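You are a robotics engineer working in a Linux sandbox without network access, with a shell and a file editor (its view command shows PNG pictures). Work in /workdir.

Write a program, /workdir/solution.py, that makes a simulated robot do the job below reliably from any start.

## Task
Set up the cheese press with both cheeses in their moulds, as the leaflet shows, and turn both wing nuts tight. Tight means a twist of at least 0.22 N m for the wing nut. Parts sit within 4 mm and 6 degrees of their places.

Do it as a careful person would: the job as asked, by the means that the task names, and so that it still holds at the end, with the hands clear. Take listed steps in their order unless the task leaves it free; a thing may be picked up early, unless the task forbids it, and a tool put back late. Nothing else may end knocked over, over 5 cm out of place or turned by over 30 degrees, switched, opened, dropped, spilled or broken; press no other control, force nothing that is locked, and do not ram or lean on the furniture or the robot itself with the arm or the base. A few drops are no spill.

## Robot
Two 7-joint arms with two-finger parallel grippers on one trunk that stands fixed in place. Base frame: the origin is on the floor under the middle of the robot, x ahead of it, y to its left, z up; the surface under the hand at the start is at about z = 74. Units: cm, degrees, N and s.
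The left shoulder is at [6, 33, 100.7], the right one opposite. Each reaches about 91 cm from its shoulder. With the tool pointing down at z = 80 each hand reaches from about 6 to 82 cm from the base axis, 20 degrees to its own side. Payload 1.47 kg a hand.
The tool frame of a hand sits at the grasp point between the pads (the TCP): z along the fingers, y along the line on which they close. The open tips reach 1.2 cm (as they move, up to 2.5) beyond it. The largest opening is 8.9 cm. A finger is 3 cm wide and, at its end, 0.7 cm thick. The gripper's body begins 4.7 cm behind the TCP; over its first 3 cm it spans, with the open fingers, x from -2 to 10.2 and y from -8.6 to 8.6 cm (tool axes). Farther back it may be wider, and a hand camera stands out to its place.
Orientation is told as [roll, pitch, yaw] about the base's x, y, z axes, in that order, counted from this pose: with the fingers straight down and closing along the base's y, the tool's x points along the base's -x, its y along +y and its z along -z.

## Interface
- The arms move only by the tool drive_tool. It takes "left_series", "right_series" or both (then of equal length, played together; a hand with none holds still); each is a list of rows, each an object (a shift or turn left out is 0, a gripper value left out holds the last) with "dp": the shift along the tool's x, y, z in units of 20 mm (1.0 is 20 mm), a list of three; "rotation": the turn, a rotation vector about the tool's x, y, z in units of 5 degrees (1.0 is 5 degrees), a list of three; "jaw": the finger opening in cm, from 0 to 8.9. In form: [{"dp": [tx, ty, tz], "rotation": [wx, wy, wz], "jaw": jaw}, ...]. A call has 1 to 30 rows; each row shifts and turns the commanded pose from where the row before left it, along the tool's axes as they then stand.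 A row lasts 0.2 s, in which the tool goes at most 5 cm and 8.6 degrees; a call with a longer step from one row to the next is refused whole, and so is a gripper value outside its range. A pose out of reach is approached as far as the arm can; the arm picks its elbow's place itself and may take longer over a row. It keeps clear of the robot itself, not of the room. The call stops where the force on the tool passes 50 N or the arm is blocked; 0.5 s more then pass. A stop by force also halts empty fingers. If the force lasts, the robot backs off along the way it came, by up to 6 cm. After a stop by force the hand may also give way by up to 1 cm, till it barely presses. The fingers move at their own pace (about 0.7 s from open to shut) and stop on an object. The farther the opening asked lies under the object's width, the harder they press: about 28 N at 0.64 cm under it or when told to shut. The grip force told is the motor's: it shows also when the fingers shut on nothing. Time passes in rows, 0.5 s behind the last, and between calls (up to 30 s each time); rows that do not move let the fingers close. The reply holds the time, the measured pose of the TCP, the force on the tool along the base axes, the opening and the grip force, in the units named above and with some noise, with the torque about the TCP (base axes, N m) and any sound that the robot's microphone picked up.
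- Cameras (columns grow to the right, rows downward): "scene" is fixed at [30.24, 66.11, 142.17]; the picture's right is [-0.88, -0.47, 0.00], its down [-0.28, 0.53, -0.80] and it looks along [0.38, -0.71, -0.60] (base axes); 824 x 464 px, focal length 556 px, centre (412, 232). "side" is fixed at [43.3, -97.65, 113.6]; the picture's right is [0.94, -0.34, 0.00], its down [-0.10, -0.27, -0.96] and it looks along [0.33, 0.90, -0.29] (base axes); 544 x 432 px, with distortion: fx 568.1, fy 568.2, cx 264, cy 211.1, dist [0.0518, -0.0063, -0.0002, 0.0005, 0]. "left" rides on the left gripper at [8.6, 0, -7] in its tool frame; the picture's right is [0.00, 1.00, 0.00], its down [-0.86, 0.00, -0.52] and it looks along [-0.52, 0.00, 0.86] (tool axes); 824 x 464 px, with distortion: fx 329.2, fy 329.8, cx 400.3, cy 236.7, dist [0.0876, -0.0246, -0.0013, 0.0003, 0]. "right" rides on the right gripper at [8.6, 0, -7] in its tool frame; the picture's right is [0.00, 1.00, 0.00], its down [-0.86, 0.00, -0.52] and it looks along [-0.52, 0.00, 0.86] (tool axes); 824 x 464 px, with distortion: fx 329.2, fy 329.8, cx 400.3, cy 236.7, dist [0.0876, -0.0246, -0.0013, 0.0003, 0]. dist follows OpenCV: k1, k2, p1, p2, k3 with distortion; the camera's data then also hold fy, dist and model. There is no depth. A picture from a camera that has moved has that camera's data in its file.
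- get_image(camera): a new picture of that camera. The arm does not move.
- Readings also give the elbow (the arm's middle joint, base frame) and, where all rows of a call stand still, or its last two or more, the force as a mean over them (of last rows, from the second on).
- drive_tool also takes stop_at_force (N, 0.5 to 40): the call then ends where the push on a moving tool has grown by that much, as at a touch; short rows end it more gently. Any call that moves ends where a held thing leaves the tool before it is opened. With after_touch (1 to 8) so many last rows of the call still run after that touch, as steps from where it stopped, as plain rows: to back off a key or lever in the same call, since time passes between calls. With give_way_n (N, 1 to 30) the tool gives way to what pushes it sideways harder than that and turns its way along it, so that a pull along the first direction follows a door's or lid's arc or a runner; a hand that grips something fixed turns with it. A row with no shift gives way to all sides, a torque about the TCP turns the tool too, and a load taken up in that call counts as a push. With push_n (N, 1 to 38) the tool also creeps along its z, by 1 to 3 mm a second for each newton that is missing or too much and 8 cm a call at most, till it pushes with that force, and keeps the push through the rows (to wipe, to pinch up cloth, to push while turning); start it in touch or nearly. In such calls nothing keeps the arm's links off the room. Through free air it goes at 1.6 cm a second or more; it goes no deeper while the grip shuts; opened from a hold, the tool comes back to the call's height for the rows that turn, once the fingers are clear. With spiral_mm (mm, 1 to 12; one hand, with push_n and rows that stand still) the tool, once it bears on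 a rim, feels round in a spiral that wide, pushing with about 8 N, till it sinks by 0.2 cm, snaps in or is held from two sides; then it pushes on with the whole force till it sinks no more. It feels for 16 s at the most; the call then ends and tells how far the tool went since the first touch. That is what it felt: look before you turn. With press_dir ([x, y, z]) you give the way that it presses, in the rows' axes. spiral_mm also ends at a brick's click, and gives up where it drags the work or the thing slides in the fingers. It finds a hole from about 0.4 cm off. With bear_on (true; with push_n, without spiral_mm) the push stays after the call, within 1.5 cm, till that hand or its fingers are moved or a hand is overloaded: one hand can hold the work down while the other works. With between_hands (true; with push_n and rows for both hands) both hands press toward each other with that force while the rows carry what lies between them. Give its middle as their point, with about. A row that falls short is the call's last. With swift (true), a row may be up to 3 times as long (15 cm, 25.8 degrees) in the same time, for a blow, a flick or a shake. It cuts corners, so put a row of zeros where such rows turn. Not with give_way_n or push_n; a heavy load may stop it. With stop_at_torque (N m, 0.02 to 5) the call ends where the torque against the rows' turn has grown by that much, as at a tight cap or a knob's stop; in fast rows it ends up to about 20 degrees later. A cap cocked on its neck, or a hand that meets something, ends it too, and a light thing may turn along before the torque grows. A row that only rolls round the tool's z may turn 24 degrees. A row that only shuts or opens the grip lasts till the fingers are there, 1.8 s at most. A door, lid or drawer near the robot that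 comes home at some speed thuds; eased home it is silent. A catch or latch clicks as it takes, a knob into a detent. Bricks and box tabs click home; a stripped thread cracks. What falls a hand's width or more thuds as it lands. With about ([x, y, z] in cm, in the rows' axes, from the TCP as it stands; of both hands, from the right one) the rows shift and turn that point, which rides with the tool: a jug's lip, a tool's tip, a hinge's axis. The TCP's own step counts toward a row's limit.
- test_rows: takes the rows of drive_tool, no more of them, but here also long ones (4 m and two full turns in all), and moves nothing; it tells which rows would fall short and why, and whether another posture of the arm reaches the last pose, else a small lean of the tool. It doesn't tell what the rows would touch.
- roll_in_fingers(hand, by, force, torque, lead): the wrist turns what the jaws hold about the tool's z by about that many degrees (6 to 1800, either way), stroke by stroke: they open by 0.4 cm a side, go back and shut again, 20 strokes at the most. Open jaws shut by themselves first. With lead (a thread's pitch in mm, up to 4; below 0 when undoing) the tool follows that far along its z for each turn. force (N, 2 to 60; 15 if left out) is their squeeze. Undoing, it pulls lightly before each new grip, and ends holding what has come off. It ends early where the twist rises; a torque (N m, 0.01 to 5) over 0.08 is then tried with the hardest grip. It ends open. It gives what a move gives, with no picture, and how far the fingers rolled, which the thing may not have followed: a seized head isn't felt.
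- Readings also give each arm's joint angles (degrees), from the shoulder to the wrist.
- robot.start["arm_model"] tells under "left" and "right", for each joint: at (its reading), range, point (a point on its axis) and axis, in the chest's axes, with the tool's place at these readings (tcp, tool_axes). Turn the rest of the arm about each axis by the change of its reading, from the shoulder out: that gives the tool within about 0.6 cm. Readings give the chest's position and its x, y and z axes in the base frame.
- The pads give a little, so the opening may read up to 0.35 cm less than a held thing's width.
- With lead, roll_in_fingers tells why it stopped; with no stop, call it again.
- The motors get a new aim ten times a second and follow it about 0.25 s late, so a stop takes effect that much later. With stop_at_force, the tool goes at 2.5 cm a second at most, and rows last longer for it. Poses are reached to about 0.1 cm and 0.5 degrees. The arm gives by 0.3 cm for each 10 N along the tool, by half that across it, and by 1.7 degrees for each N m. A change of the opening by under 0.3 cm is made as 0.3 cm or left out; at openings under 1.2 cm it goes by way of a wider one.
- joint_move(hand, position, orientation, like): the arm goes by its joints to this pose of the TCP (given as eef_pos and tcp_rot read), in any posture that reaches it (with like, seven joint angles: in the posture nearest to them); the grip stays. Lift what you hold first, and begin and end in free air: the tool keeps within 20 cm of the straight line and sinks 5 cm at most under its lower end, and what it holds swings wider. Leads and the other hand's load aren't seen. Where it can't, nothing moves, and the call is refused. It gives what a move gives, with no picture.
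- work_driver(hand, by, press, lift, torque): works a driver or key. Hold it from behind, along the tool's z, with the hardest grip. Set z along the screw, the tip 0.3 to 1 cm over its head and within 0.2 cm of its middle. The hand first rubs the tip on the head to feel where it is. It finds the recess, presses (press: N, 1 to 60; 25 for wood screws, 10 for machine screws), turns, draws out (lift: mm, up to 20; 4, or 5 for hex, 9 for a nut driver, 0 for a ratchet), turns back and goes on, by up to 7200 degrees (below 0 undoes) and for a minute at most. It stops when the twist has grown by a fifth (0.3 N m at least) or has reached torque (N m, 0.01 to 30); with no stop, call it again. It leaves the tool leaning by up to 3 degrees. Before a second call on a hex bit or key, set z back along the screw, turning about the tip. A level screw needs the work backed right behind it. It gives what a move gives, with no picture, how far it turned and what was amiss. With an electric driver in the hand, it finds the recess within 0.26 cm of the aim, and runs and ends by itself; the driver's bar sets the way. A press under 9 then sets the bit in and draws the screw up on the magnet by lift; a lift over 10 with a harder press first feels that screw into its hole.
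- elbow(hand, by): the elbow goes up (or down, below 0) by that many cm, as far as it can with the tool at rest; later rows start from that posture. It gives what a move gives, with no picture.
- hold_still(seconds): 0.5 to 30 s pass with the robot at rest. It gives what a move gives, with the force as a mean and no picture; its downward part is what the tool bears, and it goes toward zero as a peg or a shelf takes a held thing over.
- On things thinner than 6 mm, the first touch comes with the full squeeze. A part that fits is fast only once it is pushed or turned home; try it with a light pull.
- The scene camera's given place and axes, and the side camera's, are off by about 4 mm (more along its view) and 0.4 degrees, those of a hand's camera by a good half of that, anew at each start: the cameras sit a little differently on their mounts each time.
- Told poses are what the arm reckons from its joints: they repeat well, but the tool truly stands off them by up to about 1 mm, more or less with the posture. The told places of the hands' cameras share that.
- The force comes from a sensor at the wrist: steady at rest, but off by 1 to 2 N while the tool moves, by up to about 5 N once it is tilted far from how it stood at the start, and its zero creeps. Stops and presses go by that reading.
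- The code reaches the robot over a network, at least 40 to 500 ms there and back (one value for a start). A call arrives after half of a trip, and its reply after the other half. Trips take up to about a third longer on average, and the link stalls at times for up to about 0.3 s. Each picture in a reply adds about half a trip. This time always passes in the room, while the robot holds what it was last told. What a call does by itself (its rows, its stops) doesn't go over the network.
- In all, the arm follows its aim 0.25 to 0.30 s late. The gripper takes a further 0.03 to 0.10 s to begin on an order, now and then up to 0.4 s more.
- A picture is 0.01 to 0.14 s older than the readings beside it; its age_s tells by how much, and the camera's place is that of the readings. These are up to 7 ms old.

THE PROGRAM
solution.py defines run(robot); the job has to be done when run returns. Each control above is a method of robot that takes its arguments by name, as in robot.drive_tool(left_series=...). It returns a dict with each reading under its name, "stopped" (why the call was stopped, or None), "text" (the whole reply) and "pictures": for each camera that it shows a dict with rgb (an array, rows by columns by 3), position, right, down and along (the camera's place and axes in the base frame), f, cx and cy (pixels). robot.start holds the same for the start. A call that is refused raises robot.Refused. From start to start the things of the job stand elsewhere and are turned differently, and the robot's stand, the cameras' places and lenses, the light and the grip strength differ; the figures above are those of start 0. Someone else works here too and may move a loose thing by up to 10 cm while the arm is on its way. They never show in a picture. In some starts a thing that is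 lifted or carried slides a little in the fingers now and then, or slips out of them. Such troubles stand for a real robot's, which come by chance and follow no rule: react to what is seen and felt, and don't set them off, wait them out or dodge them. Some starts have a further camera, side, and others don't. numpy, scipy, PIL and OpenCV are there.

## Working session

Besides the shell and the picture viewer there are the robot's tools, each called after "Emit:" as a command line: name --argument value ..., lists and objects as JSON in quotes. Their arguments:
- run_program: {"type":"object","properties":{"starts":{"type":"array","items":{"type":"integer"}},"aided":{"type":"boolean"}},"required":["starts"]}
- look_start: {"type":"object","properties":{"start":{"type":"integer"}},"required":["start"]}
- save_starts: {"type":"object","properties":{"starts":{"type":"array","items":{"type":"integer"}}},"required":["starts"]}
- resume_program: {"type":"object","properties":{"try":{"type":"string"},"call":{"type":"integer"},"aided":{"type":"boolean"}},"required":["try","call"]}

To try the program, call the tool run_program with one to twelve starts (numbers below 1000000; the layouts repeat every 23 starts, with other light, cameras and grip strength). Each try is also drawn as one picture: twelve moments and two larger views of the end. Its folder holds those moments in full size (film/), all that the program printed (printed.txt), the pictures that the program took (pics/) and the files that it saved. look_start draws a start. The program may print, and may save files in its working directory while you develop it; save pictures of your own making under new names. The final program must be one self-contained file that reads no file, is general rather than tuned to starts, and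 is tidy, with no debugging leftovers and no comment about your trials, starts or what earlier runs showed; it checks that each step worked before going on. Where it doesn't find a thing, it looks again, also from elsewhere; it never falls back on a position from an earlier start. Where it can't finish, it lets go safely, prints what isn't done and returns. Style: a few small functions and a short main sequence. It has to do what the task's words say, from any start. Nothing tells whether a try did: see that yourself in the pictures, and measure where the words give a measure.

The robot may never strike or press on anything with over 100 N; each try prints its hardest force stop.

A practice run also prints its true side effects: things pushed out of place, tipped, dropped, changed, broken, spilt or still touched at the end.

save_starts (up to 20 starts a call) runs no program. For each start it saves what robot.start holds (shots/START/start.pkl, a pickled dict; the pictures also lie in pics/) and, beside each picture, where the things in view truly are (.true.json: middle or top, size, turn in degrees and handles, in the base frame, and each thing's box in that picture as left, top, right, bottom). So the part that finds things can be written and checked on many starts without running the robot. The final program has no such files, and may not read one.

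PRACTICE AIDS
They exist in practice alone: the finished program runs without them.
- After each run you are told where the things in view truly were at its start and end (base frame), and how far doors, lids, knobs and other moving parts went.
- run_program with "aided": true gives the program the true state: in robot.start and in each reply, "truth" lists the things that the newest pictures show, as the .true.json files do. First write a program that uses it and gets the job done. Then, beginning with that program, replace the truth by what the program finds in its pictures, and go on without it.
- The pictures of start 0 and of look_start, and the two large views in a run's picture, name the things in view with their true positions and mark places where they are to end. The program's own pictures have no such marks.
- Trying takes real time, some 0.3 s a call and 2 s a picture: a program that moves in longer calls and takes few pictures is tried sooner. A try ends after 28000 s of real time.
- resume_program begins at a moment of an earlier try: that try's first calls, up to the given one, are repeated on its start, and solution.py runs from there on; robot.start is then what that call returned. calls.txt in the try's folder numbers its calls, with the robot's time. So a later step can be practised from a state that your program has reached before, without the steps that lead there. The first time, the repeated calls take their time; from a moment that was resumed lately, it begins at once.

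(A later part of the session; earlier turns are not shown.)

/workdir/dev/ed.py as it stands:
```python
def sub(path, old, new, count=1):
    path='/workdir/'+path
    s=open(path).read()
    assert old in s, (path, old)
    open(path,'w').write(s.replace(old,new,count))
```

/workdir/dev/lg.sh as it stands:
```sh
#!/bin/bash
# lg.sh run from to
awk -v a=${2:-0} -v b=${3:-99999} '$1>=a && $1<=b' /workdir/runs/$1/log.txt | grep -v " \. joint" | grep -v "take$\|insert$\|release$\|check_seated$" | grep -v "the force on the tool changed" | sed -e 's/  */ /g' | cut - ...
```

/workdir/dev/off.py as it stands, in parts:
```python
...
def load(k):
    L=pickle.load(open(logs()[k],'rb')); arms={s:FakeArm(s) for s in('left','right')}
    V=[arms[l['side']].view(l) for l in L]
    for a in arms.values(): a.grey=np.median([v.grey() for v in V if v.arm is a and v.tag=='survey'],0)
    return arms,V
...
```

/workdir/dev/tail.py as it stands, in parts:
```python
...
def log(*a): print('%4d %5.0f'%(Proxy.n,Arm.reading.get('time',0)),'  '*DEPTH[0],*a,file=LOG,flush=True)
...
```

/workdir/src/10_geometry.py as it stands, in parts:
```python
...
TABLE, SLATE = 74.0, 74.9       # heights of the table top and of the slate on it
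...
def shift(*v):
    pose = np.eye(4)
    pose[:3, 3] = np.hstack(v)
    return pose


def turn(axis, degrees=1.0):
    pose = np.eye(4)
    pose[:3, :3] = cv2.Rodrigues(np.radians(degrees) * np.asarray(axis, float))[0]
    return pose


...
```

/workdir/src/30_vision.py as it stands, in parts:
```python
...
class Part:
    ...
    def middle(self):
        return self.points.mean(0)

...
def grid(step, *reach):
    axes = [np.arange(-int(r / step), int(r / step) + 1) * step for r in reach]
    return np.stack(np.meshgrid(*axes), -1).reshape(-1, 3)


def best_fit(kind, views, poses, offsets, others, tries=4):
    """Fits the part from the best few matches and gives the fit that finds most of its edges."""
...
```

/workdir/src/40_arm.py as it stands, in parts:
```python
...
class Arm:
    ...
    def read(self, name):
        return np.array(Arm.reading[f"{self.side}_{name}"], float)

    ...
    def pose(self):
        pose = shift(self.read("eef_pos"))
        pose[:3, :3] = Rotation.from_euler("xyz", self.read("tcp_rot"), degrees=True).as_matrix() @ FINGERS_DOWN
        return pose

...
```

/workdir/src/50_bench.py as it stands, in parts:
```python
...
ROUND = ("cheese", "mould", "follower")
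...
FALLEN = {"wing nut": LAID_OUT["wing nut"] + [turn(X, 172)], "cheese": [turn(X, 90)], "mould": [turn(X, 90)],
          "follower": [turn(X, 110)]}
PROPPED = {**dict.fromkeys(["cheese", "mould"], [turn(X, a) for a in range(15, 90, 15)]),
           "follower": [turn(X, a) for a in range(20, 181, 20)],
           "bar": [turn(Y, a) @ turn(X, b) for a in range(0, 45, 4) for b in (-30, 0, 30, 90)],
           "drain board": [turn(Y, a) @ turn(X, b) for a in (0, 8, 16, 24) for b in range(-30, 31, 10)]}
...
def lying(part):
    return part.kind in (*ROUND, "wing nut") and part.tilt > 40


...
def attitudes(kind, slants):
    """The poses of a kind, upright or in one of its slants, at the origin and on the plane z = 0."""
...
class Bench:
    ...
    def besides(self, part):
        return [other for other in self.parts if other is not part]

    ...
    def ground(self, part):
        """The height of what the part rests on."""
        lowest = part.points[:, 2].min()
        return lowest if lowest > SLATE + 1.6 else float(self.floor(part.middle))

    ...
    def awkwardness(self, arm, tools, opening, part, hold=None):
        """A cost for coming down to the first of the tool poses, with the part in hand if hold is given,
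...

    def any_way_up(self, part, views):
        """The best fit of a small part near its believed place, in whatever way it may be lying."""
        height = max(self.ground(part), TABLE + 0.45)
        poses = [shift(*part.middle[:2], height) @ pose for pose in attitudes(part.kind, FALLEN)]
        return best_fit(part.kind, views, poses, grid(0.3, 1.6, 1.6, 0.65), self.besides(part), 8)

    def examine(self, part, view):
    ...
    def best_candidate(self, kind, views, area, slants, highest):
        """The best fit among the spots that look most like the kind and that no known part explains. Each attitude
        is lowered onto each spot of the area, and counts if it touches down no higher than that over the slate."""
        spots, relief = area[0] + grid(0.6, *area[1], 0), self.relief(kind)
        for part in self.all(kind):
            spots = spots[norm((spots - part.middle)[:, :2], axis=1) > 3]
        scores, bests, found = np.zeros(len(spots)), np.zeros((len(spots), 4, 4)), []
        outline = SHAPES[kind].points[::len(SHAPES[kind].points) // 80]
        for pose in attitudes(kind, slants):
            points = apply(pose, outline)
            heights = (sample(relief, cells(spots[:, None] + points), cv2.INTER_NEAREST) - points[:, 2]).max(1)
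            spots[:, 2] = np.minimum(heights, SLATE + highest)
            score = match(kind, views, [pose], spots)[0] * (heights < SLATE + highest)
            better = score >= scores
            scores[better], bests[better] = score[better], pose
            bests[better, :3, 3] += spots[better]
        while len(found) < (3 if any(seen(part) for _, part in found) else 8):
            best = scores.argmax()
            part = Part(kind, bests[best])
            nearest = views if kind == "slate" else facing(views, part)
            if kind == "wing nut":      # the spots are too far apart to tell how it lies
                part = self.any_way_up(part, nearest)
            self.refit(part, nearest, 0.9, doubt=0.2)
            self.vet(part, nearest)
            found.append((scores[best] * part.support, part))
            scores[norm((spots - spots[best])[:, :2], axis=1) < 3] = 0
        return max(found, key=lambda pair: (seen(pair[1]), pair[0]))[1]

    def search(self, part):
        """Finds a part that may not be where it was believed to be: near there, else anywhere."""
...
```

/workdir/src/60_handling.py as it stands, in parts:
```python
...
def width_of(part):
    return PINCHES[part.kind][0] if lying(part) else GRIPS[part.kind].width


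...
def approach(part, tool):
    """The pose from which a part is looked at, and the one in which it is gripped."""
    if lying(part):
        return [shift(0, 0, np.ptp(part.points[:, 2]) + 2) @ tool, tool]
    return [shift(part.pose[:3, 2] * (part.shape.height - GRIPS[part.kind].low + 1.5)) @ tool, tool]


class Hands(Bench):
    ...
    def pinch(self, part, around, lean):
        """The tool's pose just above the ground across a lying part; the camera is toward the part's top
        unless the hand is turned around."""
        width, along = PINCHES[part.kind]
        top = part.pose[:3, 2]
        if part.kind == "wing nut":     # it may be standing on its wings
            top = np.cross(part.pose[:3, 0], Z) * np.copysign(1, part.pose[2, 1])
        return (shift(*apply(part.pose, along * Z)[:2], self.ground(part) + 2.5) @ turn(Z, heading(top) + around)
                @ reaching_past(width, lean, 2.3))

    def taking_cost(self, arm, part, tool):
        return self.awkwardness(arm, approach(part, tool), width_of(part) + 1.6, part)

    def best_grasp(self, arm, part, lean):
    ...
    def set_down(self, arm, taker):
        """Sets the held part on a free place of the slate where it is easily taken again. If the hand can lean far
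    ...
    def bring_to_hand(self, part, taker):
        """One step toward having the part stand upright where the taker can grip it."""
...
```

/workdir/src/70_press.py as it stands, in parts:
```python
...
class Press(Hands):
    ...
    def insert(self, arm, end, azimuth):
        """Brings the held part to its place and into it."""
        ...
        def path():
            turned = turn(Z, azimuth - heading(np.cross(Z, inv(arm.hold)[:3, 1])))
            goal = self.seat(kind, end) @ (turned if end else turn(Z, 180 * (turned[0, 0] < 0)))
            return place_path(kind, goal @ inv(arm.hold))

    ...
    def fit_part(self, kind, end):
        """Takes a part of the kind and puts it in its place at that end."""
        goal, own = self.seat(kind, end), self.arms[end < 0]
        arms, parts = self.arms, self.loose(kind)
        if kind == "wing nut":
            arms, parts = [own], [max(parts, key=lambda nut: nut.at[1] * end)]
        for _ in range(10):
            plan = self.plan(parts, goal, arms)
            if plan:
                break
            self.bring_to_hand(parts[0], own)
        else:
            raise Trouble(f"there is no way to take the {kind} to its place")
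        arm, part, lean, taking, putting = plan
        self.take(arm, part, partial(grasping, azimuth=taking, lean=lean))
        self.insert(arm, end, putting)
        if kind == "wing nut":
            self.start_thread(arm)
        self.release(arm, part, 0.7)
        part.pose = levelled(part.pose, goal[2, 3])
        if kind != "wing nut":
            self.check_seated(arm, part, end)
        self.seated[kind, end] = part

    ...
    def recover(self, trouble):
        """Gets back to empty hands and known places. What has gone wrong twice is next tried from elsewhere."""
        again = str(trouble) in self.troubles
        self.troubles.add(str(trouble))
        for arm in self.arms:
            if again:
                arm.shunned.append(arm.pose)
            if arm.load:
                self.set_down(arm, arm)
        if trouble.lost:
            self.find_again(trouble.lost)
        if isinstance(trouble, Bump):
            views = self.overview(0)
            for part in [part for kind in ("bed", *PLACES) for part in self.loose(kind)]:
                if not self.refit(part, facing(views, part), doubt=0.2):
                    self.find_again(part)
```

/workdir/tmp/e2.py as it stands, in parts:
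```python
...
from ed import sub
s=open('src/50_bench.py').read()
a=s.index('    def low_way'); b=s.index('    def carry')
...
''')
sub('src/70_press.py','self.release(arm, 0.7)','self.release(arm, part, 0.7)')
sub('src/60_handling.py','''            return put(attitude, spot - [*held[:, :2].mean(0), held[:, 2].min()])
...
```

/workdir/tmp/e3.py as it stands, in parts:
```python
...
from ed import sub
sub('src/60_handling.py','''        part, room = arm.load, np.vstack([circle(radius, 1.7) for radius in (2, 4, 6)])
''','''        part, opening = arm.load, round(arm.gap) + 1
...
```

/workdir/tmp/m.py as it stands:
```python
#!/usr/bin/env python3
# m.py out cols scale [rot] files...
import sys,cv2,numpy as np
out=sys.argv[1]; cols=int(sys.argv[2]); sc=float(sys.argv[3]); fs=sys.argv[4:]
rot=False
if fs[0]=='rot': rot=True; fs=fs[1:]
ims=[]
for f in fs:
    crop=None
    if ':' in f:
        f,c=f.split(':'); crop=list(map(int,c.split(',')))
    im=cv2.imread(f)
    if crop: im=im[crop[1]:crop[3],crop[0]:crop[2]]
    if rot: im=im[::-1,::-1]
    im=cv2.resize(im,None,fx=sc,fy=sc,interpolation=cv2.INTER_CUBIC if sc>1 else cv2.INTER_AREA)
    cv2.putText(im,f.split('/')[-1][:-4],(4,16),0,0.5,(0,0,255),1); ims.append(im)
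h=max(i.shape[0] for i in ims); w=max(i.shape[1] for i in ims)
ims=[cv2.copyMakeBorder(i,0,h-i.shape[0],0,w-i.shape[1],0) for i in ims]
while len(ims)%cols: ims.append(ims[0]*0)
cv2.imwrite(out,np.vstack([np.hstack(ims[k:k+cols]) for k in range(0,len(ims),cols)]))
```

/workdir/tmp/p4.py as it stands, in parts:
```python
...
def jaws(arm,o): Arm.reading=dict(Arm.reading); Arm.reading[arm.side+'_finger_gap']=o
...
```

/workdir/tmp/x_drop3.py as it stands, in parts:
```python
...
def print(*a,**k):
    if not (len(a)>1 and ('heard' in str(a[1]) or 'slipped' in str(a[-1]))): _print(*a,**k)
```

```bash
cd /workdir; grep -c "FORCED DROP" runs/036*/log.txt | tr '\n' ' '; echo; for r in 419 422 423 426; do echo "== $r"; grep "FORCED DROP" runs/036_start$r/log.txt | sed -e 's/  */ /g'; done; python3 tmp/q1.py 036; echo; bash dev/lg.sh 036_start419 85 260 | grep -v "recover\|set_down$" | cut -c1-140 | head -50
```

```text
runs/036_start417/log.txt:4 runs/036_start418/log.txt:2 runs/036_start419/log.txt:2 runs/036_start420/log.txt:7 runs/036_start421/log.txt:5 runs/036_start422/log.txt:4 runs/036_start423/log.txt:4 runs/036_start424/log.txt:6 runs/036_start425/log.txt:1 runs/036_start426/log.txt:4 
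== 419
 113 300 FORCED DROP mould [68.81 -3.45 84.17]
 159 401 FORCED DROP mould [56.44 11.98 79.32]
== 422
 37 132 FORCED DROP drain board [45.58 5.33 81.36]
 98 282 FORCED DROP cheese [64.78 31.72 79.47]
 139 377 FORCED DROP mould [73.32 27.6 84.46]
 228 620 FORCED DROP follower [60.16 6.88 87.46]
== 423
 60 167 FORCED DROP cheese [56.91 -9.6 84.26]
 106 264 FORCED DROP cheese [61.74 -4.13 81.23]
 170 410 FORCED DROP mould [57.07 13.82 79.36]
 216 516 FORCED DROP follower [62.82 -4.64 86.26]
== 426
 78 229 FORCED DROP cheese [59.77 0.34 82.97]
 122 332 FORCED DROP mould [73.03 12.51 84.43]
 143 383 FORCED DROP mould [66.57 -4.11 85.52]
 336 866 FORCED DROP wing nut [ 60.47 -17.65 92.43]
mould F4:0/0 F4:1/0 F9:35/0 F10:4/90 F10:1/90 F11:9/180
cheese F5:1/0 F6:1/0 F6:2/0 F7:1/0 F8:9/180 F8:9/180 F9:7/180
follower F11:far F13:23/110 F13:19/110 F13:24/110 F13:10/110 F13:16/0
bar F17:14/180 F19:7/166 F21:13/180
drain board F6:0/0 F6:0/0 F8:1/18 F8:0/0 F8:0/22
wing nut F5:4/90 F5:4/90 F5:4/120 F5:3/90 F5:4/120 F5:4/120 F5:4/90 F5:3/90 F6:0/0 F6:0/0 F18:0/0 F18:25/90

 86 237 refit cheese [69.09 5.27 78.6 ] y41.8 t0.0 s0.89 err [-0.01 -0.03 0. ] yaw 0.0 tilt 0
 86 237 refit drain board [69.02 0.48 77.6 ] y89.9 t0.0 s0.81 err [ 0.02 -0.02 0. ] yaw -0.1 tilt 0
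 86 237 == mould -1
 86 237 plan ('left', array([72.89, 20.51, 74.9 ]), (25, 330, 195))
 92 252 refit mould [72.14 21.62 74.9 ] y0.4 t0.0 s0.06 err [ 2.24 -4.88 0. ] yaw 0.0 tilt 0
 92 252 TROUBLE in fit_part the mould is not where it was
 92 252 search mould
 99 264 refit mould [72.64 20.68 74.9 ] y-2.5 t0.0 s0.04 err [ 2.74 -5.82 0. ] yaw 0.0 tilt 0
 99 264 candidate mould [69.9 26.45 74.9 ] y1.2 t0.0 s0.87 err [ 0. -0.05 0. ] yaw 0.0 tilt 0
 99 264 == mould -1
 99 264 plan ('left', array([69.9 , 26.45, 74.9 ]), (25, 0, 195))
 104 277 refit mould [69.92 26.45 74.9 ] y-2.5 t0.0 s0.93 err [ 0.02 -0.05 0. ] yaw 0.0 tilt 0
 112 298 refit mould [68.01 -0.9 84.14] y-73.2 t0.0 s0.79 err [ 0.01 0. -0.06] yaw 0.0 tilt 1
 112 298 refit drain board [69.03 0.49 77.6 ] y90.0 t0.0 s0.69 err [ 0.03 -0.01 0. ] yaw -0.0 tilt 0
 112 298 refit cheese [69.09 -4.37 78.6 ] y27.5 t0.0 s0.82 err [-0.01 0.03 0. ] yaw 0.0 tilt 0
 113 300 FORCED DROP mould [68.81 -3.45 84.17]
 116 305 search mould
 117 305 . drive l {} [68.78, -3.11, 95.05] gap 0.0 23.0 F [-0.3, -0.9, 0.3] T [0.15, -0.04, 0.03] stopped in row 4 (left hand): the held th
 117 306 TROUBLE in search stopped in row 4 (left hand): the held thing left the tool; the commanded pose is now the measured one
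 135 335 refit bed [69.08 0.52 74.9 ] y90.2 t0.0 s0.75 err [0.08 0.02 0.05] yaw 0.2 tilt 0
 135 335 refit mould [80.82 29.63 74.9 ] y5.9 t0.0 s0.88 err [ 0.02 0.03 -0. ] yaw 0.0 tilt 0
 135 335 refit mould [68.65 -3.8 78.6 ] y-74.6 t0.0 s0.34 err [ 0.35 -1.5 -1.8 ] yaw 0.0 tilt 44
 135 335 search mould
 141 345 refit mould [68.64 -3.84 78.6 ] y-70.5 t0.0 s0.38 err [ 0.34 -1.54 -1.8 ] yaw 0.0 tilt 44
 141 345 candidate mould [68.14 -2.03 82.2 ] y5.2 t0.0 s0.33 err [-0.16 0.27 1.8 ] yaw 0.0 tilt 44
 141 345 candidate mould [68.73 -4.16 81.44] y-164.8 t42.7 s0.71 err [ 0. -0.01 0.3 ] yaw 0.0 tilt 44
 141 345 refit follower [ 65.05 -19.53 74.9 ] y1.3 t0.0 s0.79 err [ 0.05 -0.03 0. ] yaw 0.0 tilt 0
 141 345 refit follower [ 75.17 -18.11 74.9 ] y0.4 t0.0 s0.84 err [ 0.07 -0.01 0. ] yaw 0.0 tilt 0
 141 345 refit bar [ 69.97 -38.23 74.9 ] y98.9 t0.0 s0.94 err [ 0.07 -0.03 0. ] yaw -0.1 tilt 0
 141 345 refit wing nut [ 56.33 -22.51 75.89] y-44.5 t88.1 s0.67 err [ 0.09 -0.07 0.13] yaw 0.5 tilt 90
 141 345 refit wing nut [58.43 39.53 75.92] y18.1 t95.1 s0.59 err [-0.01 -0.01 0.01] yaw 0.1 tilt 90
 141 345 == mould -1
 141 345 plan None
 141 345 inspect
 147 372 refit mould [81.06 30.44 75.44] y5.1 t10.0 s0.92 err [0.1 0.38 0.5 ] yaw 0.0 tilt 0
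 153 382 refit mould [80.79 29.58 74.9 ] y6.4 t0.0 s0.91 err [-0.01 -0.02 0. ] yaw 0.0 tilt 0
 159 401 FORCED DROP mould [56.44 11.98 79.32]
 169 417 refit mould [56.2 11.93 76.29] y-29.0 t3.0 s0.48 err [-0.07 -0.09 1.39] yaw 0.0 tilt 0
 169 417 candidate mould [56.4 12.01 74.9 ] y0.4 t0.0 s0.92 err [-0. -0.09 0. ] yaw 0.0 tilt 0
 169 417 plan None
 169 417 inspect
 174 434 examine failed
 174 434 TROUBLE in inspect the mould is not where it was
 181 445 refit mould [68.58 -4.1 78.6 ] y-167.2 t42.7 s0.38 err [-0.07 0.07 -2.54] yaw 0.0 tilt 44
 181 445 candidate mould [65.63 -2.93 84.88] y102.1 t90.0 s0.37 err [ 0.07 -0.05 1.68] yaw 0.0 tilt 44
 181 445 candidate mould [68.74 -4.19 81.35] y-164.8 t43.1 s0.51 err [ 0. -0.03 0.19] yaw 0.0 tilt 44
 199 481 candidate mould [ 48.49 -35.25 77.8 ] y90.0 t90.0 s0.46 err [-17.01 -32.95 -5.4 ] yaw 0.0 tilt 44
 199 481 plan None
 199 481 inspect
 204 500 refit mould [56.45 11.98 74.9 ] y0.8 t0.0 s0.78 err [ 0.05 -0.12 0. ] yaw 0.0 tilt 0
```

```bash
cd /workdir; echo 422; bash dev/lg.sh 036_start422 285 410 | grep -v "recover\|set_down$" | cut -c1-140 | head -32; echo 423; bash dev/lg.sh 036_start423 215 282 | cut -c1-140 | head -14; echo 426; bash dev/lg.sh 036_start426 255 400 | grep -v "recover\|set_down$" | cut -c1-140 | head -56
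```

```text
422
 287 754 refit follower [37.52 14.31 76.82] y-133.4 t110.8 s0.74 err [ 0.14 -0.1 0.07] yaw 0.0 tilt 110
 290 763 feel left 0.43 None
 295 773 . drive r {} [40.94, 12.37, 81.82] gap 0.0 22.7 F [-0.8, 0.3, -0.5] T [-0.01, -0.11, -0.01] stopped in row 11 (right hand): the hel
 296 778 search follower
 304 794 refit follower [40.93 10.81 82.25] y175.1 t110.7 s0.09 
 304 794 candidate follower [39.79 13.78 77.4 ] y-0.3 t4.8 s0.51 
 304 794 candidate follower [39.86 13.74 78.8 ] y-120.5 t180.0 s0.84 
 304 794 == follower -1
 304 794 plan None
 304 794 inspect
 310 812 refit follower [39.9 13.71 77.45] y179.3 t0.6 s0.58 
 316 824 refit follower [39.9 13.71 77.45] y-121.8 t0.6 s0.47 
 316 824 TROUBLE in fit_part the follower is not where it was
 316 824 search follower
 324 841 refit follower [39.86 13.73 77.45] y-121.3 t0.6 s0.46 
 324 841 candidate follower [39.82 13.75 77.44] y0.5 t3.0 s0.50 
 324 841 candidate follower [39.86 13.73 78.8 ] y-30.8 t180.0 s0.81 
 324 841 == follower -1
 330 859 refit follower [39.87 13.71 77.44] y-1.0 t0.4 s0.59 
 336 872 refit follower [39.9 13.69 77.44] y-31.4 t0.4 s0.44 
 336 872 TROUBLE in fit_part the follower is not where it was
 344 890 refit follower [39.87 13.72 77.44] y-30.7 t0.4 s0.46 
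 344 890 candidate follower [39.88 14.08 78.5 ] y-0.3 t141.6 s0.58 
 344 890 candidate follower [39.87 13.72 78.8 ] y-44.6 t180.0 s0.82 
 350 909 refit follower [39.89 13.75 77.46] y1.1 t0.3 s0.57 
 356 921 refit follower [39.88 13.73 77.46] y-43.9 t0.3 s0.44 
 356 921 TROUBLE in fit_part the follower is not where it was
 364 938 refit follower [39.86 13.73 77.46] y-44.0 t0.3 s0.47 
 364 938 candidate follower [39.82 13.75 77.45] y1.1 t2.8 s0.51 
 364 938 candidate follower [39.86 13.73 78.8 ] y-29.0 t180.0 s0.83 
 370 957 refit follower [39.94 13.83 77.64] y-0.8 t10.4 s0.55 
 376 968 refit follower [39.98 13.83 77.64] y-19.9 t10.4 s0.54 
423
 215 514 refit follower [60.41 -6.07 86.19] y16.4 t0.0 s0.62 err [ 0.01 -0.07 -0.01] yaw 0.0 tilt 1
 215 514 refit mould [63.65 -4.21 78.6 ] y10.8 t0.0 s0.81 err [ 0.05 -0.11 0. ] yaw 0.0 tilt 0
 216 516 FORCED DROP follower [62.82 -4.64 86.26]
 219 520 search follower
 226 530 refit follower [62.82 -4.64 86.25] y14.5 t0.0 s0.26 err [-2.18 -1.84 3.25] yaw 0.0 tilt 66
 226 530 candidate follower [63.25 -4.19 86.79] y127.7 t110.0 s0.39 err [ 0.03 -0.01 0.57] yaw 0.0 tilt 66
 226 530 candidate follower [63.32 -3.92 86.79] y124.0 t120.0 s0.30 err [0.04 0.04 0.19] yaw 0.0 tilt 66
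 244 566 candidate follower [58.37 53.39 76.63] y-102.2 t110.0 s0.32 err [-8.83 56.66 -9.59] yaw 0.0 tilt 66
 262 597 candidate follower [17.3 46.63 76.63] y92.6 t110.0 s0.25 err [-45.45 49.53 -9.59] yaw 0.0 tilt 66
 280 631 candidate follower [48.56 51.01 76.63] y-91.2 t110.0 s0.26 err [-18.69 53.86 -9.59] yaw 0.0 tilt 66
 280 631 TROUBLE in search the follower can't be found
 280 631 search follower
426
 256 664 refit follower [60.42 -9.37 86.2 ] y-0.0 t0.0 s0.76 err [0.02 0.03 0. ] yaw 0.0 tilt 0
 256 664 refit mould [64.18 -9.37 78.6 ] y-89.1 t0.0 s0.88 err [0.08 0.03 0. ] yaw 0.0 tilt 180
 259 674 feel left 0.49 follower [64.26 -9.34 82.19] y0.1 t0.1 s0.76 err [ 0.05 0.05 -0.01] yaw 0.0 tilt 0
 262 677 refit follower [64.26 -9.37 82.2 ] y-1.6 t0.0 s0.64 err [0.06 0.03 0. ] yaw 0.0 tilt 0
 262 677 refit mould [64.17 -9.37 78.6 ] y-89.5 t0.0 s0.92 err [ 0.07 -0.07 0. ] yaw 0.0 tilt 180
 262 677 == bar 0
 262 677 plan ('right', array([ 60.56, -34.54, 74.9 ]), (12, 0, 0))
 268 688 refit bar [ 60.6 -34.48 74.9 ] y0.0 t0.0 s0.79 err [0.1 0.02 0. ] yaw 0.0 tilt 0
 277 717 refit bar [60.21 -4.37 91.95] y90.1 t0.0 s0.60 err [ 0.11 0.03 -0.05] yaw 0.1 tilt 0
 277 717 refit bed [64.09 -4.44 74.9 ] y90.0 t0.0 s0.68 err [0.09 0.06 0.05] yaw 0.0 tilt 0
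 280 727 feel left 1.07 bar [64.15 -4.42 87.57] y90.1 t0.1 s0.60 err [ 0.15 -0.01 -0.03] yaw 0.1 tilt 0
 281 727 . drive r {'push_n': 8, 'spiral_mm': 4} [63.93, -3.06, 90.04] gap 3.19 27.7 F [0.3, -0.8, 0.7] T [0.13, -0.07, 0.02] stopped in row
 284 740 refit bar [64. -4.54 87. ] y90.1 t0.0 s0.76 err [ 0.1 -0.04 0. ] yaw 0.1 tilt 0
 284 740 refit bed [64.1 -4.48 74.9 ] y90.2 t0.0 s0.59 err [0.1 0.02 0.05] yaw 0.2 tilt 0
 284 740 == wing nut -1
 284 740 plan None
 284 740 inspect
 290 751 refit wing nut [ 41. -20.51 74.91] y-13.9 t90.2 s0.91 err [0.01 0.03 0. ] yaw 0.1 tilt 90
 290 751 shove
 298 774 plan None
 298 774 inspect
 305 788 refit wing nut [ 38.55 -17.78 74.9 ] y-1.6 t88.3 s0.86 err [0.02 0.02 0.03] yaw -0.6 tilt 90
 312 803 refit wing nut [ 38.55 -17.73 74.95] y-1.1 t91.5 s0.91 err [0.02 0.07 0.02] yaw -0.1 tilt 90
 315 810 feel left 0.48 None
 322 832 feel left 0.05 None
 324 835 plan ('right', array([48.2 , -4.32, 74.9 ]), (5, 0, 315))
 330 849 refit wing nut [48.45 -4.65 74.9 ] y47.1 t0.0 s0.93 err [ 0.05 -0.05 0. ] yaw 0.1 tilt 0
 336 866 FORCED DROP wing nut [ 60.47 -17.65 92.43]
 337 866 heard: thud
 339 870 search wing nut
 346 882 refit wing nut [ 60.44 -17.51 92.42] y43.8 t0.2 s0.26 err [ 0.04 0.09 14.82] yaw -1.2 tilt 0
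 346 882 candidate wing nut [ 60.48 -17.64 77.58] y44.6 t0.7 s0.86 err [ 0.07 -0.03 -0.02] yaw -0.4 tilt 0
 346 882 == wing nut -1
 346 882 plan ('right', array([ 60.48, -17.64, 77.58]), (25, 0, 300))
 351 898 refit wing nut [ 60.43 -17.63 77.58] y45.2 t0.7 s0.88 err [ 0.04 -0.04 -0.02] yaw 0.2 tilt 0
 351 898 TROUBLE in fit_part the wing nut lies otherwise than it seemed
 351 898 == wing nut -1
 351 898 plan ('right', array([ 60.43, -17.63, 77.58]), (30, 0, 300))
 357 909 refit wing nut [ 60.44 -17.69 77.62] y44.8 t3.3 s0.94 err [ 0.1 -0.04 0.02] yaw -0.2 tilt 0
 362 918 TROUBLE in fit_part the fingers did not close on the wing nut as they should
 362 918 search wing nut
 369 931 refit wing nut [ 60.79 -17.51 77.62] y45.0 t3.3 s0.78 err [0.04 0.03 0.02] yaw -0.0 tilt 0
 369 931 candidate wing nut [ 60.87 -17.42 77.57] y45.0 t1.5 s0.80 err [ 0.06 0.05 -0.03] yaw -0.0 tilt 0
 369 931 candidate wing nut [ 60.87 -17.42 77.57] y45.0 t1.5 s0.80 err [ 0.06 0.05 -0.03] yaw -0.0 tilt 0
 369 931 plan ('right', array([ 60.79, -17.51, 77.62]), (20, 0, 315))
 392 980 refit bed [64.12 -4.45 74.9 ] y90.2 t0.0 s0.65 err [0.12 0.05 0.05] yaw 0.2 tilt 0
 392 980 refit wing nut [42.24 21. 74.83] y12.4 t92.4 s0.76 err [ 0.01 0.03 -0.12] yaw 0.4 tilt 90
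 392 980 refit wing nut [ 60.85 -17.51 77.64] y45.0 t1.9 s0.88 err [0.06 0.03 0.04] yaw -0.0 tilt 0
 392 980 plan ('right', array([ 60.85, -17.51, 77.64]), (30, 0, 300))
```

```bash
cd /workdir; cat > tmp/q3.py <<'EOF'
import glob,pickle,re,numpy as np,os
out={}
runs=0
for d in sorted(glob.glob('runs/02[478]*')+glob.glob('runs/03[145]*')):
    L=open(d+'/log.txt').read().split('\n'); runs+=1
    st=pickle.load(open(sorted(glob.glob(d+'/ck*'))[0],'rb')); bed=[p[1] for p in st['parts'] if p[0]=='bed'][0]
    for i,l in enumerate(L):
        if 'left the tool' in l:
            k=re.search(r'TROUBLE in (\w+) the (cheese|mould|follower|bar|drain board|wing nut) slipped',' '.join(L[i:i+4]))
            if not k: continue
            p=np.array(eval(re.search(r'\[.*?\]',l[l.index('}'):])[0])); q=(np.linalg.inv(bed)@np.r_[p,1])[:2]
            over=abs(q[0])<15.5 and abs(q[1])<8
            out.setdefault(k[2],[]).append(k[1][:3]+('*' if over else ''))
print(runs,'runs; * = over the press')
for k,v in out.items(): print(k,' '.join(v))
EOF
python3 tmp/q3.py; python3 tmp/m.py tmp/m1.jpg 3 0.42 runs/036_start419/v0174.jpg runs/036_start426/v0357.jpg $(ls runs/036_start423/pics/22[1-6]*.png | head -3) runs/036_start422/v0316.jpg
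```

```text
60 runs; * = over the press
bar ins tak ins ins car car car ins*
drain board tak car car
wing nut tak set set fee ins set set set fee set fee fee fee fee set tak tak tak set tak tak set car car car car car car car
mould ins* ins ins* ins ins ins
cheese set ins ins ins tak car
follower tak fee*ls: cannot access 'runs/036_start423/pics/22[1-6]*.png': No such file or directory
```

View /workdir/tmp/m1.jpg

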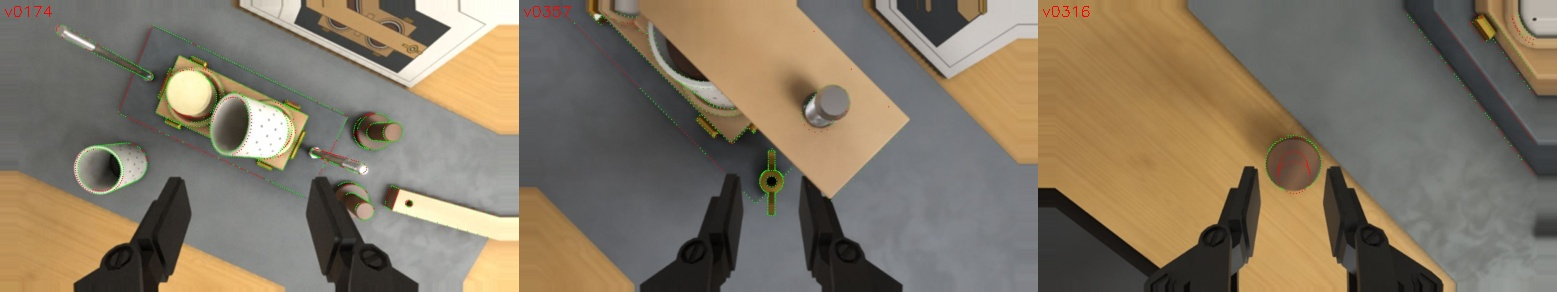

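```bash
cd /workdir; cat > tmp/e4.py <<'EOF'
import sys; sys.path.insert(0,'dev')
from ed import sub
sub('src/50_bench.py','''          "follower": [turn(X, 110)]}''','''          "follower": [turn(X, 110), turn(X, 180)]}''')
sub('src/50_bench.py','''    return part.kind in (*ROUND, "wing nut") and part.tilt > 40
''','''    return part.tilt > {**dict.fromkeys(ROUND, 75), "wing nut": 40}.get(part.kind, 180)
''')
sub('src/50_bench.py','''    def any_way_up(self, part, views):
        """The best fit of a small part near its believed place, in whatever way it may be lying."""
        height = max(self.ground(part), TABLE + 0.45)
        poses = [shift(*part.middle[:2], height) @ pose for pose in attitudes(part.kind, FALLEN)]
        return best_fit(part.kind, views, poses, grid(0.3, 1.6, 1.6, 0.65), self.besides(part), 8)
''','''    def any_way_up(self, part, views, slants=FALLEN):
        """The best fit of a small part near its believed place, in whatever way it may be lying.
        One that is propped up may reach down into a hollow."""
        height, depth = max(self.ground(part), TABLE + 0.45), 0.9 * (slants is PROPPED)
        poses = [shift(*part.middle[:2], height - depth) @ pose for pose in attitudes(part.kind, slants)]
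        return best_fit(part.kind, views, poses, grid(0.3, 1.6, 1.6, 0.65 + depth), self.besides(part), 8)
''')
sub('src/50_bench.py','''            if kind == "wing nut":      # the spots are too far apart to tell how it lies
                part = self.any_way_up(part, nearest)
''','''            if kind == "wing nut" or kind in ROUND and slants is PROPPED:       # the spots are too coarse for these
                part = self.any_way_up(part, nearest, slants if kind in ROUND else FALLEN)
''')
sub('src/60_handling.py','''        top = part.pose[:3, 2]
        if part.kind == "wing nut":     # it may be standing on its wings
''','''        top = part.pose[:3, 2]
        if part.tilt > 150:     # it stands on its head
''')
sub('src/60_handling.py','''        return self.awkwardness(arm, approach(part, tool), width_of(part) + 1.6, part)
''','''        """A grip that has failed again and again counts as impossible."""
        cost = self.awkwardness(arm, approach(part, tool), width_of(part) + 1.6, part)
        return cost if cost < 15 else np.inf
''')
sub('src/70_press.py','''self.bring_to_hand(parts[0], own)''','''self.bring_to_hand(min(parts, key=lambda part: norm(part.at - goal[:3, 3])), own)''')
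sub('src/70_press.py','''            if arm.load:
                self.set_down(arm, arm)
        if trouble.lost''','''            if arm.load:
                self.set_down(arm, arm)
            elif arm.gap < 0.2:     # the fingers may have shut on a thin edge
                arm.jaws(1.5)
        if trouble.lost''')
EOF
python3 tmp/e4.py; cat tmp/s1.py; ls runs/036_start423/pics | sed -n '38,50p' | tr '\n' ' '
```

```text
# offline: the near search on the pictures of dev runs
exec(open('/workdir/dev/sim.py').read())
for run in sys.argv[1:]:
    run,_,only=run.partition(':')
    L=open(f'/workdir/runs/{run}/log.txt').read().split('\n'); recs=pickle.load(open(f'/workdir/runs/{run}/views.pkl','rb')); done=0
    for i,l in enumerate(L):
        m=re.match(r'\s*(\d+)\s+\d+\s+search (.*)',l)
        if not m or int(m[1])<30 or (only and m[1] not in only.split(',')): continue
        n,kind=int(m[1]),m[2]
        r=next((re.search(r'^\s*(\d+).*refit \D*\[(.*?)\]',x) for x in L[i:i+12] if ' refit ' in x),None)
        ns=[x['n'] for x in recs if n<x['n']<=int(r[1])]
        V=[view_at(run,k) for k in ns]; p=V[0][1]; V=[v for v,_ in V]
        for v in V: v.arm=V[0].arm
        at=np.array(r[2].split(),float); tr=list({(t['name'],tuple(t['centre'])):t for v in V for t in v.rec['truth']}.values())
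        def off(q): e=err(q,tr); return 99 if e is None else norm(e[:3])
        lost=max(p.loose(kind) or p.all(kind),key=lambda q:(0.6<off(q)<99 or off(q)==99,-norm(q.at-at)*0+min(off(q),5)))
        lost.pose=put(lost.pose,at); t=time.time(); p.views_around=lambda x:V
        def ov(a): raise Trouble('overview')
        p.overview=ov
        try: p.search(lost); f=lost; print(run[:3],run[9:],n,kind,f.at,'t%.0f s%.2f'%(f.tilt,f.support),'err',err(f,tr),'%.0fs'%(time.time()-t),flush=True)
        except Trouble as e: print(run[:3],run[9:],n,kind,e,[(t['centre'],t['tilt']) for t in tr if NAMES.get(t['name'])==kind],flush=True)
060_right.png 069_left.json 069_left.png 085_right.json 085_right.png 087_right.json 087_right.png 089_right.json 089_right.png 095_right.json 095_right.png 105_right.json 105_right.png 
```

```bash
cd /workdir; export OMP_NUM_THREADS=1; (timeout 560 python3 tmp/s1.py 036_start419:135,174 036_start422:296,316 036_start423:219,280,340 036_start421 > tmp/o1.txt 2>&1 &) ; timeout 560 python3 tmp/s1.py 036_start420 036_start424 036_start417 036_start425 > tmp/o2.txt 2>&1; sleep 30; cat tmp/o1.txt tmp/o2.txt | cut -c1-170
```

```text
036 419 135 mould [68.74 -4.18 81.41] t43 s0.75 err [ 0.   -0.03  0.26  0.   -1.06] 10s
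036 422 296 follower [39.85 13.74 78.8 ] t180 s0.86 err None 2s
036 422 316 follower [39.87 13.76 78.81] t177 s0.84 err None 0s
036 423 219 follower [63.36 -4.29 84.37] t66 s0.73 err [ 0.04 -0.07 -0.06  0.    0.18] 12s
036 423 280 follower [63.39 -4.3  84.37] t66 s0.71 err [ 0.05 -0.09 -0.04  0.   -0.45] 10s
036 423 340 follower [63.38 -4.28 84.37] t66 s0.69 err [ 0.04 -0.07 -0.04  0.   -0.4 ] 14s
036 421 42 drain board [56.59  0.58 77.27] t18 s0.84 err [-0.    0.1   0.08  0.12  0.24] 5s
036 421 107 cheese [63.52  5.41 78.6 ] t0 s0.92 err [0.02 0.11 0.   0.   0.  ] 1s
036 421 189 follower [ 59.27 -19.24  74.9 ] t0 s0.83 err [0.17 0.06 0.   0.   0.  ] 0s
036 421 230 follower overview [([41.4, 2.7, 75.9], 110), ([64.1, 5.4, 84.6], 0)]
036 421 276 follower [35.98 -0.16 76.63] t110 s0.83 err [ 0.03  0.04 -0.09  0.   -0.  ] 2s
036 421 370 bar overview [([49.0, 0.3, 75.7], 180)]
036 421 440 wing nut overview [([52.8, 25.5, 75.8], 90), ([39.6, -5.5, 74.9], 90)]
036 420 54 cheese [67.24 30.83 74.9 ] t0 s0.96 err [-0.06  0.13  0.    0.    0.  ] 2s
036 420 95 cheese [75.57 35.83 74.9 ] t0 s0.96 err [-0.03  0.03  0.    0.    0.  ] 1s
036 420 153 mould [85.66 33.81 74.  ] t0 s0.87 err [-0.04  0.01  0.    0.    0.  ] 2s
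036 420 217 follower overview [([50.1, -1.3, 77.3], 0), ([69.1, 10.2, 84.6], 0)]
036 420 278 bar [52.9   3.28 74.9 ] t0 s0.76 err [  -0.1     0.08    0.      0.51 -180.  ] 86s
036 420 328 wing nut [ 45.97 -12.23  75.41] t119 s0.82 err [-0.14  0.13  0.02  0.36 -0.51] 6s
036 420 360 wing nut [ 49.41 -12.13  74.9 ] t0 s0.90 err [-0.09  0.07  0.   -0.04  0.  ] 5s
036 420 415 wing nut [51.39 12.85 76.03] t118 s0.79 err [-0.07  0.03 -0.24  0.58 -1.65] 9s
036 424 32 drain board [48.35 32.85 74.9 ] t0 s0.87 err [-0.05  0.05  0.    0.45  0.  ] 5s
036 424 53 drain board [54.17  4.3  76.49] t22 s0.84 err [-0.03 -0.    0.06 -0.4  -0.3 ] 5s
036 424 94 cheese [50.58 -4.54 74.9 ] t0 s0.92 err [   0.08    0.16    0.      0.   -180.  ] 1s
036 424 201 follower overview [([71.1, -18.6, 77.3], 0), ([46.2, -13.9, 76.8], 110)]
036 424 240 follower [50.45  2.88 77.53] t110 s0.84 err [ 0.    0.06 -0.09  0.   -0.  ] 2s
036 424 350 follower [45.58  1.74 74.9 ] t0 s0.85 err [-0.02  0.04  0.    0.    0.  ] 2s
036 424 392 bar [52.54  0.36 76.37] t13 s0.89 err [   0.06    0.15   -0.05   -0.2  -152.91] 2s
036 424 509 wing nut [49.04  1.04 75.82] t87 s0.88 err [ 0.05  0.2   0.07  0.42 -2.66] 5s
036 417 42 drain board [58.03 -9.89 78.35] t0 s0.84 err [0.05 0.01 0.05 0.49 0.36] 4s
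036 417 238 wing nut [ 58.5  -31.37  75.83] t89 s0.72 err [ 0.03 -0.01  0.04  0.44 -0.6 ] 9s
036 417 346 wing nut overview [([34.9, 4.9, 74.9], 90), ([61.8, -22.0, 90.5], 0)]
036 417 393 wing nut [39.27  4.73 75.3 ] t121 s0.76 err [ 0.    0.05 -0.11  0.71  0.86] 9s
036 425 158 follower [ 70.38 -31.17  74.9 ] t0 s0.81 err [ 0.08 -0.07  0.    0.    0.  ] 2s
036 425 229 wing nut [ 50.08 -24.32  75.72] t87 s0.74 err [ 0.05 -0.03 -0.02  0.71 -2.84] 9s
```

```bash
cd /workdir && awk 'length>120' src/*.py | head; wc -l src/*.py; cat tmp/p4.py; diff -r tmp/bak/src_035 src
```

```text
   97 src/10_geometry.py
  132 src/20_shapes.py
  237 src/30_vision.py
  147 src/40_arm.py
  376 src/50_bench.py
  245 src/60_handling.py
  280 src/70_press.py
   38 src/90_run.py
 1552 total
exec(open('/workdir/dev/sim.py').read())
STEPS = ORDER
def go(arm,pose):
    Arm.reading=dict(Arm.reading); Arm.reading[arm.side+'_eef_pos']=pose[:3,3]; Arm.reading[arm.side+'_tcp_rot']=Rotation.from_matrix(pose[:3,:3]@FINGERS_DOWN).as_euler('xyz',degrees=True)
    if arm.load: arm.load.pose=arm.pose@arm.hold
def line(arm,goal,*a,**k): go(arm,goal); return False
Arm.line=line; Arm.swing=line
MX=[0,0]
def follow(arm,poses,**k):
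    st=np.array([norm(between(a,b).reshape(2,3),axis=1) for a,b in pairwise(poses)]).max(0)
    MX[0]=max(MX[0],st[0]);MX[1]=max(MX[1],st[1]); go(arm,poses[-1]); return False
Arm.follow=follow
def jaws(arm,o): Arm.reading=dict(Arm.reading); Arm.reading[arm.side+'_finger_gap']=o
Arm.jaws=jaws
row=[]
def take(s,arm,part,tf):
    t=tf(part); go(arm,t); jaws(arm,width_of(part)); above=approach(part,t)[0]; row.append('%s%s'%(part.kind[0],arm.side[0].upper())); arm.load,arm.hold,arm.grip=part,inv(t)@part.pose,arm.gap; go(arm,above)
Hands.take=take; Hands.look_closely=lambda *a:True
Arm.feel=lambda arm,goal,f=3:go(arm,shift(0,0,.2)@goal)
_lw=Bench.low_way
def lw(s,arm,goal):
    t=time.time(); p=_lw(s,arm,goal); t=time.time()-t
    if p is None: row.append('NONE(%.1fs)'%t)
    else:
        lows=[apply(q@arm.hold,arm.load.shape.points)[:,2].min()-SLATE for q in p]
        ln=sum(norm(between(a,b)[:3]) for a,b in pairwise(p))
        cl=min(s.crowding(np.vstack([apply(q,hand_points(round(arm.gap)+1)),apply(q@arm.hold,arm.load.shape.points)]),[arm.load]) for q in p[:1])
        fine=[q for a,b in pairwise(p) for q in stages(a,between(a,b),.5,2)]
        cl=max(s.crowding(np.vstack([apply(q,hand_points(round(arm.gap)+1)),apply(q@arm.hold,arm.load.shape.points)]),[arm.load]) for q in fine)
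        row.append('%.0f/%.0f:%d/%d,%.0fs%s'%(np.mean(lows),max(lows),sum(np.array(lows)>8),len(p),t,' C%.1f'%cl if cl>.15 else ''))
    return p
Bench.low_way=lw
Press.compare=lambda *a:None
def lower(s,arm,home): go(arm,home); return True
Press.lower=lower; Press.start_thread=Press.check_seated=lambda *a:None
_r=Hands.release; Hands.release=lambda s,arm,part,by:(_r(s,arm,part,by),row.append('|'))
_s=Hands.shove; Hands.shove=lambda s,p:(row.append('shove'),_s(s,p))
for k in map(int,sys.argv[1:]):
    p=world(k); row.clear(); t=time.time()
    try:
        for kind,end in STEPS: p.fit_part(kind,end)
    except Trouble as e: row.append('FAIL '+str(e))
    print(k,'%.0fs'%(time.time()-t),'%.1f %.1f'%tuple(MX),' '.join(row).replace(' | ','|'),flush=True)
diff -r tmp/bak/src_035/50_bench.py src/50_bench.py
11c11
<           "follower": [turn(X, 110)]}
---
>           "follower": [turn(X, 110), turn(X, 180)]}
23c23
<     return part.kind in (*ROUND, "wing nut") and part.tilt > 40
---
>     return part.tilt > {**dict.fromkeys(ROUND, 75), "wing nut": 40}.get(part.kind, 180)
252,256c252,257
<     def any_way_up(self, part, views):
<         """The best fit of a small part near its believed place, in whatever way it may be lying."""
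<         height = max(self.ground(part), TABLE + 0.45)
<         poses = [shift(*part.middle[:2], height) @ pose for pose in attitudes(part.kind, FALLEN)]
<         return best_fit(part.kind, views, poses, grid(0.3, 1.6, 1.6, 0.65), self.besides(part), 8)
---
>     def any_way_up(self, part, views, slants=FALLEN):
>         """The best fit of a small part near its believed place, in whatever way it may be lying.
>         One that is propped up may reach down into a hollow."""
>         height, depth = max(self.ground(part), TABLE + 0.45), 0.9 * (slants is PROPPED)
>         poses = [shift(*part.middle[:2], height - depth) @ pose for pose in attitudes(part.kind, slants)]
>         return best_fit(part.kind, views, poses, grid(0.3, 1.6, 1.6, 0.65 + depth), self.besides(part), 8)
315,316c316,317
<             if kind == "wing nut":      # the spots are too far apart to tell how it lies
<                 part = self.any_way_up(part, nearest)
---
>             if kind == "wing nut" or kind in ROUND and slants is PROPPED:       # the spots are too coarse for these
>                 part = self.any_way_up(part, nearest, slants if kind in ROUND else FALLEN)
diff -r tmp/bak/src_035/60_handling.py src/60_handling.py
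65c65
<         if part.kind == "wing nut":     # it may be standing on its wings
---
>         if part.tilt > 150:     # it stands on its head
71c71,73
<         return self.awkwardness(arm, approach(part, tool), width_of(part) + 1.6, part)
---
>         """A grip that has failed again and again counts as impossible."""
>         cost = self.awkwardness(arm, approach(part, tool), width_of(part) + 1.6, part)
>         return cost if cost < 15 else np.inf
diff -r tmp/bak/src_035/70_press.py src/70_press.py
154c154
<             self.bring_to_hand(parts[0], own)
---
>             self.bring_to_hand(min(parts, key=lambda part: norm(part.at - goal[:3, 3])), own)
269a270,271
>             elif arm.gap < 0.2:     # the fingers may have shut on a thin edge
>                 arm.jaws(1.5)
```

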